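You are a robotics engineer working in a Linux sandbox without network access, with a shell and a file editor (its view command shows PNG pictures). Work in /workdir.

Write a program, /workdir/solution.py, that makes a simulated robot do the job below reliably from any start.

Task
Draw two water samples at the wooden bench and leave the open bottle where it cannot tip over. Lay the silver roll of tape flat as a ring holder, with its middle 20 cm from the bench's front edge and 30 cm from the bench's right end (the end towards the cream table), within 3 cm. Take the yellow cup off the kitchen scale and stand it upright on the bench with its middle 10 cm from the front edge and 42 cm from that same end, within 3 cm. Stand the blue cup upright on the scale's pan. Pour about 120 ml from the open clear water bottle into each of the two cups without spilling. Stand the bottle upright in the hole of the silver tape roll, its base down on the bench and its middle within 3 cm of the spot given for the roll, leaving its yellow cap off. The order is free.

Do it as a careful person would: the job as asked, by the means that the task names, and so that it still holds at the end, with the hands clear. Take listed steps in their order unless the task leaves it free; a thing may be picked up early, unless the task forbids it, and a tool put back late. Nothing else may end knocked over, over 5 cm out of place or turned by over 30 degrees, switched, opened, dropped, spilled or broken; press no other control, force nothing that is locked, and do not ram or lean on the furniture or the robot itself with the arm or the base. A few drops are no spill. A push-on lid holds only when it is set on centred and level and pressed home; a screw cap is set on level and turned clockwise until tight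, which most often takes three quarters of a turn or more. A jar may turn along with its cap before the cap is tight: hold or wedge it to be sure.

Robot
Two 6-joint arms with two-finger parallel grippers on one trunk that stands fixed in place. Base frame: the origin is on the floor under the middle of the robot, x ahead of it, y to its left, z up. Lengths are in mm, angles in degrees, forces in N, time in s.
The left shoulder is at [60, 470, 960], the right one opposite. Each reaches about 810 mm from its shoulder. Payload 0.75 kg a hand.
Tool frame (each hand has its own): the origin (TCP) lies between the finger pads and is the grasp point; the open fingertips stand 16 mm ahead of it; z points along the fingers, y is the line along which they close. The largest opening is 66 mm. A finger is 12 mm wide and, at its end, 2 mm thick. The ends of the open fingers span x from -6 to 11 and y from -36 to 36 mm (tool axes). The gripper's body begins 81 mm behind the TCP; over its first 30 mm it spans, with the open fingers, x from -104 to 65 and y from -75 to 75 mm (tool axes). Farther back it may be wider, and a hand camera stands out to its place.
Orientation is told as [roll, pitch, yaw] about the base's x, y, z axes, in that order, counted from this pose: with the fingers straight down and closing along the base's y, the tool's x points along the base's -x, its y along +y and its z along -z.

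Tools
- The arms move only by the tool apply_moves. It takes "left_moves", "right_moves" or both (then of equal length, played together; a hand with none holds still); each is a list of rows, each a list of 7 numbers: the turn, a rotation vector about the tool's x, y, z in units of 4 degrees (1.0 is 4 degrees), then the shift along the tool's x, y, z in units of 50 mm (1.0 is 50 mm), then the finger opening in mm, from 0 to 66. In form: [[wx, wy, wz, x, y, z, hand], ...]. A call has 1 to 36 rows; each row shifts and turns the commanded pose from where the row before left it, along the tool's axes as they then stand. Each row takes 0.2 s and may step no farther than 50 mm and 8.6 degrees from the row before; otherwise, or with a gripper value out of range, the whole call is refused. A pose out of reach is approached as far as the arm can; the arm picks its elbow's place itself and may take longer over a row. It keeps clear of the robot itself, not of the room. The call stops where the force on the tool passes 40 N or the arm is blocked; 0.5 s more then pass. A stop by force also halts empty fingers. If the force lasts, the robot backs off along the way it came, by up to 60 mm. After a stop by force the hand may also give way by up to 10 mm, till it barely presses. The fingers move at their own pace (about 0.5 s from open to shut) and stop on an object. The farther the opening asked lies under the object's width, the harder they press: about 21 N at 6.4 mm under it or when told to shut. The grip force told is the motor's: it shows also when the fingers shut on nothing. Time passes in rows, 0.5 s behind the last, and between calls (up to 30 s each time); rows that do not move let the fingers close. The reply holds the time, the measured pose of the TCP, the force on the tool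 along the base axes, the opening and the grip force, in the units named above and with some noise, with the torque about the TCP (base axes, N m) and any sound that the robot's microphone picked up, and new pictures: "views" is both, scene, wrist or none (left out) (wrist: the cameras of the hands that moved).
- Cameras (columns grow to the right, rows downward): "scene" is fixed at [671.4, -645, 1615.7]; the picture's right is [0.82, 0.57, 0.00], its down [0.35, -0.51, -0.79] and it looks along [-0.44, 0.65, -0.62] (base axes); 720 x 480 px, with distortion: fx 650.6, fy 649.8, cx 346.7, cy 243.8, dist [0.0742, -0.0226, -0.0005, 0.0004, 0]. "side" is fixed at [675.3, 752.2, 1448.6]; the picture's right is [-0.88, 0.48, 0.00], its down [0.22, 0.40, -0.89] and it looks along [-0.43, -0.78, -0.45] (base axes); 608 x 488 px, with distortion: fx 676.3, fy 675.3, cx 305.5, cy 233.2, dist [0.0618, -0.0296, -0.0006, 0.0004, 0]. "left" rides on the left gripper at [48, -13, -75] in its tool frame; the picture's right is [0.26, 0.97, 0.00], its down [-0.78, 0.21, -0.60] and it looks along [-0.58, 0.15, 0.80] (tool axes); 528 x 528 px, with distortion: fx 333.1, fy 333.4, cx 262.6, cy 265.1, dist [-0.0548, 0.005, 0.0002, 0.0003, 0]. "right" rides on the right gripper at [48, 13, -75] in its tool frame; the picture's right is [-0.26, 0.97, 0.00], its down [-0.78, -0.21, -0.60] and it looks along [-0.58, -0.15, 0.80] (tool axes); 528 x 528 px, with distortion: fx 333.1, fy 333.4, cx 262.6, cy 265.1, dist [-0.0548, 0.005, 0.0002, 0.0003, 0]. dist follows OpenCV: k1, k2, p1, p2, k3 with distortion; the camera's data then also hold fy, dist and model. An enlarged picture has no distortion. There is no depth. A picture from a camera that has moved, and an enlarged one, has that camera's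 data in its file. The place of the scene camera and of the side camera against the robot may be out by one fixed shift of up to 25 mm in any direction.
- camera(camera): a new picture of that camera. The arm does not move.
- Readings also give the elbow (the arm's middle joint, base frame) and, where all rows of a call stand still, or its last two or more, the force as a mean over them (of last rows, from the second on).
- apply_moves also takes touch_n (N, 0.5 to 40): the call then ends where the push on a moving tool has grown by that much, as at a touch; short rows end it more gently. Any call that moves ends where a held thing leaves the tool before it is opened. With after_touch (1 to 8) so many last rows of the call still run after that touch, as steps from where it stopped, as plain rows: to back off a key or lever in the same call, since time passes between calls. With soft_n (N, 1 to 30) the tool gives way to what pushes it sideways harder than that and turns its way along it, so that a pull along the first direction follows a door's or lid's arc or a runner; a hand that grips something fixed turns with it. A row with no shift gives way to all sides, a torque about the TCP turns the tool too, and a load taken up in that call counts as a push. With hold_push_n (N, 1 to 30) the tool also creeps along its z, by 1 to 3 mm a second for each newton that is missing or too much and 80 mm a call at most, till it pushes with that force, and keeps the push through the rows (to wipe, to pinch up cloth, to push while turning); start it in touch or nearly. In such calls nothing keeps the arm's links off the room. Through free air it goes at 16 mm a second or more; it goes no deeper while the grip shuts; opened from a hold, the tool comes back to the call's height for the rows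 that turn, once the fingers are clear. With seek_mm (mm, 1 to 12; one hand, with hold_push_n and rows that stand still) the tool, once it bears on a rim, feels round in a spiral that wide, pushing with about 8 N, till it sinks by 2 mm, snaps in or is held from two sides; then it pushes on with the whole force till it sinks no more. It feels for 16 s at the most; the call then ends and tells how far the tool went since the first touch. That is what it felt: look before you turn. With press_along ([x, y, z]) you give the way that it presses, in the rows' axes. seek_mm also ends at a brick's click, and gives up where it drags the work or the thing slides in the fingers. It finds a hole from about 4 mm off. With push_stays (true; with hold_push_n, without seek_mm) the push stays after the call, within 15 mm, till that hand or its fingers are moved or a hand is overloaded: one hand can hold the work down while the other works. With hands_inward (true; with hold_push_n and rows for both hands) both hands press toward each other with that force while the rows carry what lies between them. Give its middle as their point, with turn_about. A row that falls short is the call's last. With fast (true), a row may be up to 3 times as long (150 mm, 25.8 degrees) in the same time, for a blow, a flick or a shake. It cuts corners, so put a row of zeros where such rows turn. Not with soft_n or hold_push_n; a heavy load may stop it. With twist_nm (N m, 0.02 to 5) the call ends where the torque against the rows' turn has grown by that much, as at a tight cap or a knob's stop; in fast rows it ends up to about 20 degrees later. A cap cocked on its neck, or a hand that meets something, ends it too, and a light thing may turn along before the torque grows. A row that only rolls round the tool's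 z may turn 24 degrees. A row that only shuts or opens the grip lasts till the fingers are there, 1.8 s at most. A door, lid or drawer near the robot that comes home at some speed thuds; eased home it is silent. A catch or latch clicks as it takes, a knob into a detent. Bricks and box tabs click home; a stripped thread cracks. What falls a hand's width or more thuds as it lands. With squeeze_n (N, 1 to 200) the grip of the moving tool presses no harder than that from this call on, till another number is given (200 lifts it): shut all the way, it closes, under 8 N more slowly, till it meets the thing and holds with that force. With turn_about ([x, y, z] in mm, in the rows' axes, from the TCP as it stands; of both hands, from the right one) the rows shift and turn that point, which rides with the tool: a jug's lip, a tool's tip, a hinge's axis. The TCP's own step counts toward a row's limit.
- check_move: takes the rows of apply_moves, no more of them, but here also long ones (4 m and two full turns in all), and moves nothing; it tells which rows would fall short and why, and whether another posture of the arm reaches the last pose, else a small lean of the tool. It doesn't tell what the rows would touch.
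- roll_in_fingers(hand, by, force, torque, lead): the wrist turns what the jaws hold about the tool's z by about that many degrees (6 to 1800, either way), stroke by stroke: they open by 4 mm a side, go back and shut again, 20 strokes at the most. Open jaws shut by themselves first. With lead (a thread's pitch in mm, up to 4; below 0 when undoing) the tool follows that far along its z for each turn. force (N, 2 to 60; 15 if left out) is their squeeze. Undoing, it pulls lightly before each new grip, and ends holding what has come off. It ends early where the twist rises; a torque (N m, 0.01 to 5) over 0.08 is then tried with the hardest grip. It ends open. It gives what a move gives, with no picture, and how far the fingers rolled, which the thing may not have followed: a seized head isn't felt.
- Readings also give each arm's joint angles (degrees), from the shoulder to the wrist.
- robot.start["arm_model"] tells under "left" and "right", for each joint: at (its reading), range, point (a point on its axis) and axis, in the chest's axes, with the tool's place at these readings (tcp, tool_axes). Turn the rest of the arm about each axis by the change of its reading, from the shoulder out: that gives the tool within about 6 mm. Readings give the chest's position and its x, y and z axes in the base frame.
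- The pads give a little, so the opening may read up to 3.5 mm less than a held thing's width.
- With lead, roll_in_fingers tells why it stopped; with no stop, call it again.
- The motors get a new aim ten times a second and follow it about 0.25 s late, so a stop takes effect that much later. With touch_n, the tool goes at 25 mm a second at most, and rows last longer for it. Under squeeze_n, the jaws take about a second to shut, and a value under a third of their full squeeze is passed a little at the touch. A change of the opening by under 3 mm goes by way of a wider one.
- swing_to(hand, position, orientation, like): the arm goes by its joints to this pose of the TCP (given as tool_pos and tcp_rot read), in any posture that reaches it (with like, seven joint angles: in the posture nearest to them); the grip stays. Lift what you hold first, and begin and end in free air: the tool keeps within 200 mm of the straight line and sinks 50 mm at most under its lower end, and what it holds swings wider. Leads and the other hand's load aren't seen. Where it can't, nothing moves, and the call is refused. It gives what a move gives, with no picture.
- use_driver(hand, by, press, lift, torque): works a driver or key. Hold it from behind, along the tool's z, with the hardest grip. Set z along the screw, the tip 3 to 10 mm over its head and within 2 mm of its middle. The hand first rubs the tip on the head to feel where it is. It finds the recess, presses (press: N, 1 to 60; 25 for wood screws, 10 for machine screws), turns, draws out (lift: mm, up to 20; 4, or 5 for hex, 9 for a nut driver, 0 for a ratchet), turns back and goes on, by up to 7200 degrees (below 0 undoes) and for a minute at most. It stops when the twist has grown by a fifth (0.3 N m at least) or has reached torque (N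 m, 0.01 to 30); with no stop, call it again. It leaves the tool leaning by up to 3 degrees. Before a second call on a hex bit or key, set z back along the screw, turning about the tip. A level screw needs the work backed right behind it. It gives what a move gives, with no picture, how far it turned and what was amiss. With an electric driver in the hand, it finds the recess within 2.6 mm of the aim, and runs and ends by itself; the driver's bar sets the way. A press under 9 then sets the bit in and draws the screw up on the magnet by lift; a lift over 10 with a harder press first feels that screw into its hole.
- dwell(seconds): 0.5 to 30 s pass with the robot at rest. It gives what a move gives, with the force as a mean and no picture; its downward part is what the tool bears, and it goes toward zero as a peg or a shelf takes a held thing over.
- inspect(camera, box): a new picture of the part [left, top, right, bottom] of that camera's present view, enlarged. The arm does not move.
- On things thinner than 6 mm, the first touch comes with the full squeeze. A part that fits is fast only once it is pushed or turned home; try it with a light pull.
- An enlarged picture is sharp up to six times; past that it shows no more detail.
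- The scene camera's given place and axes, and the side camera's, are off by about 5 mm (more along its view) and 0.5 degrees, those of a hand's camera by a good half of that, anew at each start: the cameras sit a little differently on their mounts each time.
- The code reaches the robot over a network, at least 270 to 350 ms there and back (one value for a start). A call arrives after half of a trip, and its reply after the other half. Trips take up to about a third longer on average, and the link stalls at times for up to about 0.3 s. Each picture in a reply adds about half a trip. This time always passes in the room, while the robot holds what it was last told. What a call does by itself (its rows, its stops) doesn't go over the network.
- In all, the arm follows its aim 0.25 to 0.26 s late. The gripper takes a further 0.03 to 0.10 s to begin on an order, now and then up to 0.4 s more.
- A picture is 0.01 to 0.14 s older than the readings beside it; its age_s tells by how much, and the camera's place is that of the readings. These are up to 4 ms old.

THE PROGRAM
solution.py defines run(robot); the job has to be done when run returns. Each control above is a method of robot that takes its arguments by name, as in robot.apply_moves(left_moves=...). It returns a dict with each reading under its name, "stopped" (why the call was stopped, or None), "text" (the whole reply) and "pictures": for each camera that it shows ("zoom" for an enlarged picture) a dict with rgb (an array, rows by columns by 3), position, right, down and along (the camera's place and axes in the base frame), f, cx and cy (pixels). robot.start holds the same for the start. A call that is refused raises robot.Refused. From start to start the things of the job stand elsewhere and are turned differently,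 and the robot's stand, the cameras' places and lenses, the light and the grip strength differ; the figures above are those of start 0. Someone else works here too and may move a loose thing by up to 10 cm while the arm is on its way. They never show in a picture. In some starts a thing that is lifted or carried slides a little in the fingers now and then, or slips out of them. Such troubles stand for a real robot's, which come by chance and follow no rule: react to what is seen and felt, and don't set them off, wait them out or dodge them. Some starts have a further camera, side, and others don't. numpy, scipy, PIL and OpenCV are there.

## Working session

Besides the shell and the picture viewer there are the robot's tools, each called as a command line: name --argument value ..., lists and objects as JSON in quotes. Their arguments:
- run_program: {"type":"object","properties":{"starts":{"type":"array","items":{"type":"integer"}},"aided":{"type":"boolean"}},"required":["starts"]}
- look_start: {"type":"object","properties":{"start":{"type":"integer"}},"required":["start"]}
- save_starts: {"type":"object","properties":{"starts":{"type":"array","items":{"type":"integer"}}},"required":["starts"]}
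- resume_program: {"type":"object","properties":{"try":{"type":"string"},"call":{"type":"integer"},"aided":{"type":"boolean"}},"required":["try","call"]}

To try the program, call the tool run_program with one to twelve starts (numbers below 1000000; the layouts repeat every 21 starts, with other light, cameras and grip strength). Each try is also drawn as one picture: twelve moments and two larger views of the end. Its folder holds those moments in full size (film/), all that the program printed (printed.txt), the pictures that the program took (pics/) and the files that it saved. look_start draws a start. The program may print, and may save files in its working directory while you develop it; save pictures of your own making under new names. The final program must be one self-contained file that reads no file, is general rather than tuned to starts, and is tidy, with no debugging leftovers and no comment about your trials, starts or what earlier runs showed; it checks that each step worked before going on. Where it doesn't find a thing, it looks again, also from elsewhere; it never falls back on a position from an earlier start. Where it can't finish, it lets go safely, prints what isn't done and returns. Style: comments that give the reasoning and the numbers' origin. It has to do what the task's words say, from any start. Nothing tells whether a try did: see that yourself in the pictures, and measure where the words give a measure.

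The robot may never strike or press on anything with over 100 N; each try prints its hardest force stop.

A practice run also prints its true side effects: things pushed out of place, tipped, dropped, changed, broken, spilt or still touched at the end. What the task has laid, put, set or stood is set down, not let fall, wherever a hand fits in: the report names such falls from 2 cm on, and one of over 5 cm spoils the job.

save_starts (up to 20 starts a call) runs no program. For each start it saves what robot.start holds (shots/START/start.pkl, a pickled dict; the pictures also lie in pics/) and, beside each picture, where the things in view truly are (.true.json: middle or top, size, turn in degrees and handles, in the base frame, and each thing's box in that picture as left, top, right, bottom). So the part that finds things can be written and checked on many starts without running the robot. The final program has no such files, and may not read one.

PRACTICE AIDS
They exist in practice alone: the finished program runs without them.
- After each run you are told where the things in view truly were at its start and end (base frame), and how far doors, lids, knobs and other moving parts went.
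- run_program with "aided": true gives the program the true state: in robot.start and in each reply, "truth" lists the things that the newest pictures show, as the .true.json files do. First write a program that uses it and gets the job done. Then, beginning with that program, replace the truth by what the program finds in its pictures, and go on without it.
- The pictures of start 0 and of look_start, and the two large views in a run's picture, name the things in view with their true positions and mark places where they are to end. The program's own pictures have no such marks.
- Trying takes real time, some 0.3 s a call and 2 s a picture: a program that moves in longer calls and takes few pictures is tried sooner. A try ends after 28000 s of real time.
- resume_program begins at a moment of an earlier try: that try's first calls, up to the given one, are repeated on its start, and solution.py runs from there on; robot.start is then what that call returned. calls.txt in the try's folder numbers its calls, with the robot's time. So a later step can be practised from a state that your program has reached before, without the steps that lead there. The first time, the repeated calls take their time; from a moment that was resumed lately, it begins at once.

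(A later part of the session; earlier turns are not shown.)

```bash
cd /workdir; ls; ls dev; wc -l dev/p*.py
```

```text
dev
pics
runs
shots
solution.py
start0
a.txt
b.txt
bench_survey.py
build.py
cal1.pkl
cal1.py
cal2.py
cal3.pkl
cal3.py
cal4.py
cam0.py
crops.pkl
dbg.py
e1.py
e2.py
e3.py
e4.py
e5.py
e6.py
e7.py
e8.py
ed.py
fing.py
grab
grab.py
lib0.py
lreplay.py
m.png
mk.sh
mock.py
mont.py
o_00.png
o_01.png
o_02.png
o_03.png
o_04.png
o_05.png
o_06.png
o_07.png
o_08.png
o_09.png
o_10.png
o_11.png
o_12.png
o_13.png
o_14.png
o_15.png
o_16.png
o_17.png
o_18.png
o_19.png
o_20.png
o_21.png
o_22.png
o_23.png
o_24.png
o_pre2_00.png
o_pre2_01.png
o_pre2_02.png
o_pre2_03.png
o_pre2_04.png
o_pre2_05.png
o_pre2_06.png
o_pre2_07.png
o_pre2_08.png
o_pre2_09.png
o_pre2_10.png
o_pre2_11.png
o_pre2_12.png
o_pre2_13.png
o_pre2_14.png
o_pre2_15.png
o_pre2_16.png
o_pre2_17.png
o_pre2_18.png
o_pre2_19.png
o_pre2_20.png
o_pre2_21.png
o_pre2_22.png
o_pre2_23.png
o_pre2_24.png
o_pre5_00.png
o_pre5_01.png
o_pre5_02.png
o_pre5_03.png
o_pre5_04.png
o_pre5_05.png
o_pre5_06.png
o_pre5_07.png
o_pre5_08.png
o_pre5_09.png
o_pre5_10.png
o_pre5_11.png
o_pre5_12.png
o_pre5_13.png
o_pre5_14.png
o_pre5_15.png
o_pre5_16.png
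o_pre5_17.png
o_pre5_18.png
o_pre5_19.png
o_pre5_20.png
o_pre5_21.png
o_pre5_22.png
o_pre5_23.png
o_pre5_24.png
o_r2_18.png
o_r2_19.png
o_r2_20.png
o_r4_18.png
o_r4_19.png
o_r4_20.png
o_r5_18.png
o_r5_19.png
o_r5_20.png
o_scene.png
o_side.png
o_x0.png
o_x1.png
o_x2.png
o_x3.png
o_x4.png
o_x5.png
o_x6.png
o_x7.png
o_x8.png
p1_geom.py
p2_vision.py
p3_world.py
p4_arm.py
p5_eyes.py
p6_job.py
p7_job.py
probe_cal.py
probe_cross.py
replay.py
rp
scene_a.png
scene_b.png
solution_016.py
stat.py
t_fit.py
t_hold.py
t_init.py
t_lag.py
t_lag2.py
t_lag3.py
t_lag4.py
t_lag5.py
t_lag6.py
t_ocr.py
t_ocr2.py
t_ocr3.py
t_ocr4.py
t_prof.py
t_sw.py
t_x.py
tab.py
tail.py
v1.py
w19_2.pkl
w19_5.pkl
   220 dev/p1_geom.py
   297 dev/p2_vision.py
   401 dev/p3_world.py
   279 dev/p4_arm.py
    76 dev/p5_eyes.py
   313 dev/p6_job.py
   313 dev/p7_job.py
    67 dev/probe_cal.py
    38 dev/probe_cross.py
  2004 total
```

```bash
cd /workdir/dev; cat p1_geom.py p2_vision.py
```

```text
"""Draw two water samples and stand the open bottle in the tape roll.

The right hand moves the tape roll and handles the bottle; the left hand moves the cups and
watches the pouring. Each cup is filled while it stands on the kitchen scale, so that the
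display tells how much went in. All places come from outlines fitted to the pictures; the same
fit calibrates the cameras and the arms' joints as the work goes on.

Units: mm, degrees, grams, seconds. A pose is a pair (position, matrix of axes as columns).
"""
import contextlib
import copy
import functools
import itertools
import math

import cv2
import numpy as np
from scipy.spatial.transform import Rotation

# ---------------------------------------------------------------------------------------------
# The job, from the task's words. Spots are (from the front edge, from the right end).
# ---------------------------------------------------------------------------------------------
TAPE_SPOT = (200.0, 300.0)
YELLOW_SPOT = (100.0, 420.0)
SAMPLE = 120.0

# ---------------------------------------------------------------------------------------------
# Sizes of the things, measured in pictures. Heights count from a thing's own foot.
# ---------------------------------------------------------------------------------------------
BENCH_Z = 900.0
CUP_FOOT_R, CUP_RIM_R, CUP_INNER_R, CUP_H = 28.4, 36.2, 34.5, 99.5
CUP_TAPER = math.degrees(math.atan2(CUP_RIM_R - CUP_FOOT_R, CUP_H))
TAPE_R, TAPE_HOLE_R, TAPE_H = 57.4, 38.0, 48.3
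TAPE_CORE_R = 40.7                      # where the silver meets the brown cardboard core
BOTTLE_R, BOTTLE_H = 32.3, 213.0
LABEL_FOOT, LABEL_TOP = 62.9, 111.6     # the label's green band and its thin green line
RING_R, RING_H = 14.0, 199.0            # the yellow ring that the cap left on the neck
LIP_R = 11.0
SCALE_HALF, SCALE_H = (110.0, 85.0), 18.0
PAN_MIDDLE = (18.0, 0.0)                # these three in the scale's axes, from its middle
DISPLAY_MIDDLE, DISPLAY_HALF = (-86.4, 0.0), (12.1, 30.0)
TARE_MIDDLE, TARE_R = (-86.4, -55.0), 9.3

# What each thing fills, as stacked cylinders (radius, bottom, top).
SOLIDS = {
    "tape": [(TAPE_R, 0, TAPE_H)],
    "yellow": [(32.5, 0, 50), (CUP_RIM_R, 50, CUP_H)],
    "blue": [(32.5, 0, 50), (CUP_RIM_R, 50, CUP_H)],
    "bottle": [(BOTTLE_R, 0, 152), (27, 152, 168), (22, 168, 182), (17, 182, BOTTLE_H)],
}
LOOSE = tuple(SOLIDS)

# Balls (x, y, z, radius in the tool's axes) that cover the gripper as described and as seen in
# the fixed cameras. A finger's y counts from its pad, the hand camera's toward its own side.
OPEN = 66.0
FINGER_BALLS = np.array([(3, 1, 13, 5), (2, 5, 0, 9), (0, 10, -20, 15), (-3, 15, -42, 20),
                         (-3, 17, -62, 22.0)])
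BODY_BALLS = np.array([(0, -52, -88, 28), (0, 0, -88, 30), (0, 52, -88, 28), (-48, 0, -110, 30),
                       (-78, 0, -110, 30), (0, 0, -125, 38), (0, 0, -165, 38.0)])
HAND_CAMERA_R, LINK_R = 20.0, 38.0

# ---------------------------------------------------------------------------------------------
# Geometry
# ---------------------------------------------------------------------------------------------
UP = np.array([0.0, 0.0, 1.0])
FINGERS_DOWN = np.diag([-1.0, 1.0, -1.0])   # the tool's axes at roll = pitch = yaw = 0


class Mishap(Exception):
    """A hand lost a thing, missed it or was stopped: the step is worth another try."""

    def __init__(self, hand, words):
        super().__init__(words)
        self.hand = hand


class Trouble(Exception):
    """A step can't be done."""


def best_of(options):
    """The (rating, ...) tuple with the highest rating."""
    return max(options, key=lambda option: option[0])


def norm(v):
    return np.linalg.norm(v, axis=-1)


def unit(v):
    return v / np.maximum(norm(v), 1e-9)[..., None]


def ramp(x, low, high):
    """0 at low, 1 at high, linear between."""
    return np.clip((x - low) / (high - low), 0, 1)


def wrap(angle):
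    return (angle + 180) % 360 - 180


def turn(vector):
    """The rotation matrix of a rotation vector in degrees."""
    return cv2.Rodrigues(np.radians(np.asarray(vector, float)))[0]


def turn_between(before, after):
    """The rotation vector, in base axes, that takes one set of axes to another."""
    return Rotation.from_matrix(after @ before.T).as_rotvec(degrees=True)


def about_y(angle):
    c, s = math.cos(math.radians(angle)), math.sin(math.radians(angle))
    return np.array([[c, 0, s], [0, 1, 0], [-s, 0, c]])


def about_z(angle):
    c, s = math.cos(math.radians(angle)), math.sin(math.radians(angle))
    return np.array([[c, -s, 0], [s, c, 0], [0, 0, 1]])


def heading(v):
    return math.degrees(math.atan2(v[1], v[0]))


def level(angle):
    """The horizontal unit vector of a heading."""
    return about_z(angle)[:, 0]


def lean(axes):
    """How far a thing's axis is from upright."""
    return math.degrees(math.acos(np.clip(axes[2, 2], -1, 1)))


def aim(yaw, down, roll=0.0):
    """Tool axes with the fingers pointing along yaw, so many degrees below the horizon."""
    return about_z(yaw) @ about_y(90 + down) @ about_z(roll)


def compose(a, b):
    return a[0] + a[1] @ b[0], a[1] @ b[1]


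def invert(a):
    return -a[1].T @ a[0], a[1].T


def nudge(pose, twist):
    """A pose shifted by twist[:3] and turned about its own origin by twist[3:]."""
    return pose[0] + twist[:3], turn(twist[3:]) @ pose[1]


def shifted(pose, by):
    return pose[0] + by, pose[1]


def between(a, b, share):
    return a[0] + (b[0] - a[0]) * share, turn(turn_between(a[1], b[1]) * share) @ a[1]


class Linkage:
    """One arm's kinematics: waist, shoulder, elbow and a three-joint wrist."""

    JOINTS = [0, 1, 3, 4, 5, 6]     # the readings list seven angles; the third never moves

    def __init__(self, start, hand):
        model = start["arm_model"][hand]
        point, at = np.array(model["point"]), np.array(model["at"])
        upper = point[3] - point[1]
        self.shoulder = point[1] + np.array(start["chest position"])
        self.upper, self.fore = norm(upper), norm(point[5] - point[3])
        self.hand = norm(np.array(model["tcp"]) - point[5])
        self.crank = math.degrees(math.atan2(upper[0], upper[2])) - at[1]
        mirror = math.copysign(1, model["axis"][0][2])
        self.sign = np.array([mirror, 1, 1, mirror, 1, mirror])
        self.limits = np.array(model["range"])[self.JOINTS]

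    def forward(self, joints):
        """The tool's pose, and a point and the axis of each joint."""
        q = joints * self.sign
        waist = about_z(q[0])
        elbow = self.shoulder + waist @ about_y(q[1] + self.crank)[:, 2] * self.upper
        fore = waist @ about_y(q[1] + q[2]) @ about_z(q[3])
        wrist = elbow + fore[:, 2] * self.fore
        tool = fore @ about_y(q[4]) @ about_z(q[5])
        points = np.array([self.shoulder, self.shoulder, elbow, wrist, wrist, wrist])
        axes = np.array([UP, waist[:, 1], waist[:, 1], fore[:, 2], fore[:, 1], tool[:, 2]])
        return (wrist + tool[:, 2] * self.hand, tool), points, axes * self.sign[:, None]

    def torque(self, joints, load, own_weight=True):
        """The torque on each joint, in N m, from a load at the TCP and from the arm's links."""
        (place, tool), points, axes = self.forward(joints)
        masses = [(load, place, 6)]     # grams, where, and how many joints bear it
        if own_weight:
            masses += [(800, points[2], 2), (700, points[3], 3), (800, place - 110 * tool[:, 2], 6)]
        return sum((np.cross(at - points, -9.81e-6 * grams * UP) * axes).sum(1)
                   * (np.arange(6) < count) for grams, at, count in masses)

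    def inverse(self, pose, near):
        """Joint angles for a pose, elbow up and forearm rolled near this; None if out of reach."""
        wrist = pose[0] - pose[1][:, 2] * self.hand - self.shoulder
        a, b, c = self.upper, self.fore, norm(wrist)
        if not 0.3 * a < c < a + b:
            return None
        waist = heading(wrist)
        rise = math.degrees(math.atan2(math.hypot(wrist[0], wrist[1]), wrist[2])
                            - math.acos((a * a + c * c - b * b) / (2 * a * c)))
        bend = 180 - math.degrees(math.acos((a * a + b * b - c * c) / (2 * a * b)))
        rest = (about_z(waist) @ about_y(rise + bend)).T @ pose[1]
        roll = heading(rest[:, 2])
        if abs(wrap(roll - near * self.sign[3])) > 90:
            roll = wrap(roll + 180)
        rest = about_z(-roll) @ rest
        pitch = math.degrees(math.atan2(rest[0, 2], rest[2, 2]))
        spin = math.degrees(math.atan2(rest[1, 0], rest[1, 1]))
        return self.sign * [waist, rise - self.crank, bend + self.crank, roll, pitch, spin]


# ---------------------------------------------------------------------------------------------
# Pictures and outlines
# ---------------------------------------------------------------------------------------------
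# Every camera's colours are scaled so that the bench's wood comes out as this; the colour
# limits in likeness() lie between the wood's colour and each thing's after that scaling.
WOOD = np.array([205.0, 175.0, 135.0])

# Edges of one open finger in the tool's axes (the other is its mirror image), fitted to the
# hand cameras' pictures: across the tip, along the inner face and along the outer ridge.
FINGER_EDGES = np.array([[(5.4, 33.0, 16.8), (1.9, 32.9, 16.7)],
                         [(-3.4, 33.5, 10.4), (-21.4, 38.4, -40.2)],
                         [(9.4, 37.0, 12.6), (16.3, 50.8, -21.2)]])


def likeness(colour, rgb):
    """How much pixels look like a named colour, from 0 to 1."""
    r, g, b = rgb[..., 0], rgb[..., 1], rgb[..., 2]

    def over(p, q):
        return (p - q) / (p + q + 12)   # the 12 keeps the grain of dark pixels from counting

    light = (r + g + b) / 3
    if colour == "blue":
        return ramp(over(b, r), 0.12, 0.30)
    if colour == "yellow":
        return ramp(over(np.minimum(r, g), b), 0.27, 0.47) * ramp(over(r, g), -0.02, 0.03)
    if colour == "ring":                # thin, so its yellow is blurred with what lies behind
        return ramp(over(np.minimum(r, g), b), 0.10, 0.55) * ramp(over(r, g), -0.02, 0.03)
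    if colour == "green":
        return ramp(over(g, r), -0.02, 0.20) * ramp(over(g, b), 0.0, 0.08)
    if colour == "display":
        return ramp(over(g, r), 0.0, 0.035) * ramp(over(g, b), 0.02, 0.05) * ramp(light, 70, 100)
    if colour == "silver":
        return ramp(over(r, b), 0.15, 0.09) * ramp(over(r, b), -0.2, -0.1) * ramp(light, 55, 85)
    if colour == "wood":
        return ramp(over(r, b), 0.11, 0.16) * ramp(over(r, g), 0.02, 0.05) * ramp(light, 65, 100)
    return ramp(np.maximum(r, b), 125, 75) * ramp(abs(over(r, b)), 0.3, 0.2)    # black


class Picture:
    """A picture with its lens and colour balance; the camera's pose is the World's business."""

    def __init__(self, camera, data, balance):
        self.camera = camera
        self.focal = np.array([data["f"], data.get("fy", data["f"])])
        self.centre = np.array([data["cx"], data["cy"]])
        self.dist = np.array(data.get("dist", np.zeros(5)), float)
        self.size = np.array(data["rgb"].shape[1::-1])
        self.rgb = cv2.GaussianBlur(data["rgb"] * np.float32(balance), (0, 0), 0.7)
        self.maps = {}

    def project(self, eye, points):
        local = (points - eye[0]) @ eye[1]
        flat = np.clip(local[..., :2] / np.maximum(local[..., 2:], 1), -3, 3)
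        x, y = flat[..., 0], flat[..., 1]
        k1, k2, p1, p2, k3 = self.dist
        r2 = np.minimum(x * x + y * y, 2)   # the lens model folds back far outside the picture
        bulge = 1 + r2 * (k1 + r2 * (k2 + r2 * k3))
        return self.centre + self.focal * np.stack(
            [x * bulge + 2 * p1 * x * y + p2 * (r2 + 2 * x * x),
             y * bulge + p1 * (r2 + 2 * y * y) + 2 * p2 * x * y], -1)

    def contains(self, pixels, margin=4):
        return ((pixels > margin) & (pixels < self.size - 1 - margin)).all(-1)

    def sample(self, pixels, image=None):
        image = self.rgb if image is None else image
        grid = np.ascontiguousarray(pixels, np.float32).reshape(-1, pixels.shape[-2], 2)
        values = cv2.remap(image, grid, None, cv2.INTER_LINEAR, borderMode=cv2.BORDER_REPLICATE)
        return values.reshape(pixels.shape[:-1] + image.shape[2:])

    def agreement(self, mark, pixels, normals, reach):
        """How well a mark fits at these pixels when it may be up to reach pixels off (0 to 1)."""
        key = mark.colour, round(reach)
        if key not in self.maps:
            self.maps[key] = cv2.GaussianBlur(likeness(mark.colour, self.rgb), (0, 0), key[1] / 2)

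        def value(steps):
            return self.sample(pixels + steps * reach * normals, self.maps[key])

        if mark.is_line:
            fit = np.clip(4 * (value(0) - np.maximum(value(1.7), value(-1.7))), -0.3, 1)
        else:
            fit = value(-1) - value(1)
        return fit * self.contains(pixels)

    def trace(self, mark, pixels, normals, reach):
        """Seek a mark along its normals: how many of them out it lies, and where it was found."""
        steps = np.arange(-reach - 5, reach + 5.1, 0.5)
        rows = np.arange(len(pixels))[:, None]
        line = pixels[:, None] + normals[:, None] * steps[:, None]
        across = (normals[:, ::-1] * [1, -1])[:, None]
        profile = sum(self.sample(line + k * across) for k in (-1, 0, 1)) / 3
        peak = norm(np.roll(profile, -1, 1) - np.roll(profile, 1, 1))
        # Where glare washes the colour out, any edge will do, except for the black robot's.
        black = likeness("black", profile)
        response = (0.45 * ramp(peak, 0, 9) + peak / 1000) * (
            np.maximum(np.roll(black, 5, 1), np.roll(black, -5, 1)) < 0.7)
        if mark.is_line:
            peak = likeness(mark.colour, profile)
            response = 2.5 * (peak - np.maximum(np.roll(peak, 9, 1), np.roll(peak, -9, 1)))
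        elif mark.colour:
            like = likeness(mark.colour, profile)
            step = sum(np.roll(like, k, 1) - np.roll(like, -k, 1) for k in (1, 3, 5)) / 3
            response = np.maximum(response * (step > -0.1), step)
        nearness = np.where(abs(steps) <= reach, 1 - 0.4 * (steps / reach) ** 2, 0)
        best = ((response + 0.01) * nearness).argmax(1)[:, None].clip(10, len(steps) - 11)
        found = response[rows, best][:, 0] > 0.4
        # The colour tells which edge it is; the steepest change tells exactly where it lies.
        window = np.arange(-4, 5)
        best += window[(peak[rows, best + window] * (1 - window ** 2 / 50)).argmax(1)][:, None]
        weight = peak[rows, best + window]
        weight = np.maximum(weight - 0.6 * weight.max(1, keepdims=True), 0) + 1e-9
        offsets = (weight * steps[best + window]).sum(1) / weight.sum(1)
        return offsets, found & self.contains(pixels + normals * offsets[:, None])


class Mark:
    """Points on a stretch of outline, each with a point further along and one on the inside.

    An edge has the colour on its inside only; a line is a thin stripe of the colour.
    slack is how far, in mm, the real outline may be from this simple shape.
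    """

    def __init__(self, colour, points, onward, inside, is_line=False, slack=0.3, valid=True):
        self.colour, self.is_line, self.slack = colour, is_line, slack
        self.points, self.onward, self.inside = points, onward, inside
        self.valid = np.broadcast_to(valid, points.shape[:-1])

    def seen_from(self, picture, eye):
        """The points' pixels and their outward normals."""
        pixels = picture.project(eye, self.points)
        normals = unit(picture.project(eye, self.onward) - pixels)[..., ::-1] * [1, -1]
        outward = ((pixels - picture.project(eye, self.inside)) * normals).sum(-1)
        return pixels, normals * np.where(outward < 0, -1, 1)[..., None]


def round_outline(name, pose, eye):
    """The marks of a cup, the roll or the bottle; pose[0] may hold many places at once."""
    foot, axis = pose[0][..., None, :], pose[1][:, 2]
    height = (eye - foot) @ axis
    away = eye - foot - height[..., None] * axis
    toward = unit(away)
    aside = np.cross(axis, toward)
    spread = np.linspace(-0.92, 0.92, 16)

    def at(angle, r, h):
        """A point of the thing; angle is in radians from the side that faces the camera."""
        angle, r, h = (np.asarray(v, float)[..., None] for v in (angle, r, h))
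        return foot + r * (np.cos(angle) * toward + np.sin(angle) * aside) + h * axis

    def arc(colour, angle, r, h, inside, **more):
        return Mark(colour, at(angle, r, h), at(angle + 0.02, r, h), inside, **more)

    def flanks(colour, r0, h0, r1, h1):
        slope = (r1 - r0) / (h1 - h0)
        graze = np.arccos(np.clip((r0 + slope * (height - h0)) / (norm(away) + 1e-6), -1, 1))
        angle = graze * np.repeat([-1, 1], 8)
        h = np.tile(np.linspace(h0 + 3, h1 - 5, 8), 2)
        r = r0 + slope * (h - h0)
        return graze, Mark(colour, at(angle, r, h), at(angle, r + slope, h + 1), at(0, 0, h),
                           valid=graze > 0.5)   # from straight above the wall is out of sight

    if name == "bottle":
        graze, sides = flanks(None, BOTTLE_R, LABEL_FOOT, BOTTLE_R, LABEL_TOP)
        near = 0.9 * graze * spread
        return [sides,
                arc("green", near, BOTTLE_R, LABEL_FOOT, at(near, BOTTLE_R, LABEL_TOP)),
                arc("green", near, BOTTLE_R, LABEL_TOP, foot, is_line=True),
                arc("ring", 1.6 * spread, RING_R, RING_H, foot, is_line=True, slack=0.6)]
    colour, r0, h0, r1, h1 = (("silver", TAPE_R, 0, TAPE_R, TAPE_H) if name == "tape" else
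                              (name, CUP_FOOT_R, 1.4, CUP_RIM_R, CUP_H))
    graze, sides = flanks(colour, r0, h0, r1, h1)
    near, far = graze * spread, np.pi + (np.pi - graze) * spread
    middle = at(0, 0, h1 / 2)
    marks = [sides,
             arc(colour, np.where(height > h0, near, far), r0, h0, middle, slack=0.7,
                 valid=graze > 0.5),
             arc(colour, np.where(height > h1, far, near), r1, h1, middle)]
    if name == "tape":
        circle = np.linspace(0, 2 * np.pi, 24, endpoint=False)
        marks.append(arc(colour, circle, TAPE_CORE_R, TAPE_H, at(circle, TAPE_R, TAPE_H)))
    else:   # the hand that holds a cup sees little of it but the near rim against its dark inside
        marks.append(arc(None, graze * np.linspace(-0.9, 0.9, 24), CUP_INNER_R, CUP_H, middle,
                         slack=0.7, valid=(graze > 0.5) & (height > h1)
                         & (np.hypot(norm(away), height - h1) < 110)))
    return marks


def straight_mark(colour, pose, edges, count, inward, slack=0.3):
    """A mark along straight edges given in a pose's axes; inward leads to each edge's inside."""
    edges = np.asarray(edges, float)
    along = (edges[:, 1] - edges[:, 0])[:, None]
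    points = edges[:, :1] + along * np.linspace(0, 1, count)[:, None]
    return Mark(colour, *(pose[0][..., None, :] + p.reshape(-1, 3) @ pose[1].T for p in (
        points, points + 0.3 * unit(along), points + np.asarray(inward)[:, None])), slack=slack)


def scale_outline(pose):
    def frame(colour, middle, half, corner, count, slack):
        (x, y), (a, b) = middle, half
        edges = [[(x + s * a, y + t * (b - corner), SCALE_H) for t in (-1, 1)] for s in (-1, 1)]
        edges += [[(x + t * (a - corner), y + s * b, SCALE_H) for t in (-1, 1)] for s in (-1, 1)]
        inward = [(3, 0, 0), (-3, 0, 0), (0, 3, 0), (0, -3, 0)]
        return straight_mark(colour, pose, edges, count, inward, slack)

    spokes = np.array([level(a) for a in range(0, 360, 30)])
    rim = np.r_[TARE_MIDDLE, SCALE_H + 1.5] + TARE_R * spokes
    button = straight_mark("black", pose, np.stack([rim, rim + np.cross(UP, spokes)], 1), 1,
                           -3 * spokes, 0.8)
    return [frame("silver", (0, 0), SCALE_HALF, 22, 6, 3.0), button,
            frame("display", DISPLAY_MIDDLE, DISPLAY_HALF, 4, 6, 0.3)]


def bench_outline(pose, eye):
    """The front edge and the right end, from their corner on.

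    From beside the bench its wooden side hides where the top ends, so an edge counts only
    for a camera that is above the top.
    """
    local = (eye - pose[0].reshape(-1, 3).min(0)) @ pose[1]
    edges = [([(0, 20, 0), (0, 760, 0)], (5, 0, 0)), ([(20, 0, 0), (420, 0, 0)], (0, 5, 0))]
    return [straight_mark("wood", pose, [edge], 30, [inward], 2.5)
            for (edge, inward), within in zip(edges, local) if within > 5]


def finger_outline(pose, opening):
    edges = FINGER_EDGES + [0, (opening - 66) / 2, 0]
    inward = np.array([(0, 0, -3), (3, 1, 0), (-3, 0, 0)])
    return [straight_mark("black", pose, edges * flip, 9, inward * flip, 0.1)
            for flip in ([1, 1, 1], [1, -1, 1])]


def behind(eye, points, pose, solid):
    """Which points a thing hides from an eye."""
    start, ray = (eye - pose[0]) @ pose[1], (points - eye) @ pose[1] + 1e-9
    a, b = (ray[..., :2] ** 2).sum(-1), ray[..., :2] @ start[:2]
    hidden = np.zeros(points.shape[:-1], bool)
    for radius, bottom, top in solid:
        square = b * b - a * (start[:2] @ start[:2] - (radius + 1.5) ** 2)
        root = np.sqrt(np.maximum(square, 0))
        ends = (bottom - start[2]) / ray[..., 2], (top - start[2]) / ray[..., 2]
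        enter = np.maximum(np.maximum((-b - root) / a, np.minimum(*ends)), 0)
        leave = np.minimum(np.minimum((-b + root) / a, np.maximum(*ends)), 1)
        hidden |= (square > 0) & (enter < leave)
    return hidden


def behind_balls(eye, points, middles, radii):
    """Which points an arm hides from an eye."""
    rays, offsets = points - eye, middles - eye
    share = np.clip(rays @ offsets.T / (rays ** 2).sum(1)[:, None], 0, 1)
    return (norm(share[..., None] * rays[:, None] - offsets) < radii).any(1)


# The display's digits 0 to 9, each in a cell 0.8 of its height wide, as averaged from pictures.
DIGITS = """
..###+.. ..+##... ..####+. ..####+. ....##+. .######. ..+###.. +######+ .+####+. ..###+..
.##++##. .####... .##++##. .##++##. ...+##+. .##++++. .+##+##. +++++##+ .##++##. .##++##.
.#+..##. +#.##... +#+..+#+ +++..+#+ ..+#+#+. .##..... .##..++. .....##. +#+..+#+ +#+..##.
+#+..+#+ ...##... .....##+ .....##. ..#++#+. .#++++.. +#+.+... ....+#.. .##..##. +#+..+#+
+#+..+#+ ...##... ....+#+. ...###+. .+#.+#+. +######. +#####+. ...+#+.. .+####+. +##..##+
+#+..+#+ ...##... ...###.. ...+##+. +#+.+#+. .++..##+ +##..##+ ...##... .##++##. .######+
+#+..+#+ ...##... ..##+... .....+#+ ##+++##+ .....+#+ +#+..+#+ ..+#+... +#+..+#+ ..++++#+
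.##..##. ...##... .##+.... +#+..+#+ #######+ +++..+#+ .##..+#+ ..+#+... +#+..+#+ .++..##.
.+#++#+. .++##++. +##+++++ .##++##+ ....+#+. .##++##. .+#++##. ..##.... +##++##+ .##++#+.
..+##+.. +######+ +######+ .+####+. ....+#+. .+###+.. ..+###+. ..##.... .+####+. ..###+..
"""


def read_display(picture, eye, scale):
    """The grams that the scale shows; None unless every digit is clear.

    The text is centred, so the number of digits fixes where each one stands: in units of their
    height they are 0.787 apart, and their middle is 0.152 up and 0.628 left of the display's.
    """
    def pattern(cells):
        return unit(cells - cells.mean(-1, keepdims=True))

    cells = DIGITS.split()
    digits = pattern(np.array([[".+#".index(c) for c in "".join(cells[d::10])] for d in range(10)]))
    shifts = np.array(list(itertools.product(np.arange(-1.2, 1.3, 0.3), repeat=2)))
    grid = np.stack(np.meshgrid(0.475 - np.arange(20) / 20, 0.375 - np.arange(16) / 20,
                                indexing="ij"), -1)
    for count, height in ((3, 14.1), (2, 15.3), (1, 15.3)):
        middles = np.array([(0.152, 0.628 + 0.787 * ((count - 1) / 2 - i)) for i in range(count)])
        flat = (DISPLAY_MIDDLE + shifts[:, None, None, None]
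                + height * (middles[:, None, None] + grid))
        points = scale[0] + SCALE_H * UP + flat @ scale[1][:, :2].T
        grey = picture.sample(picture.project(eye, points)).mean(-1)
        ink = -grey.reshape(-1, count, 10, 2, 8, 2).mean((3, 5)).reshape(-1, count, 80)
        match = pattern(ink) @ digits.T
        match = match[match.max(2).sum(1).argmax()]
        worst = match.max(1).min()  # the right digit gives 0.9, a wrong count of digits 0.2
        if worst > 0.55:
            return int("".join(map(str, match.argmax(1)))) if worst > 0.78 else None
    return None
```

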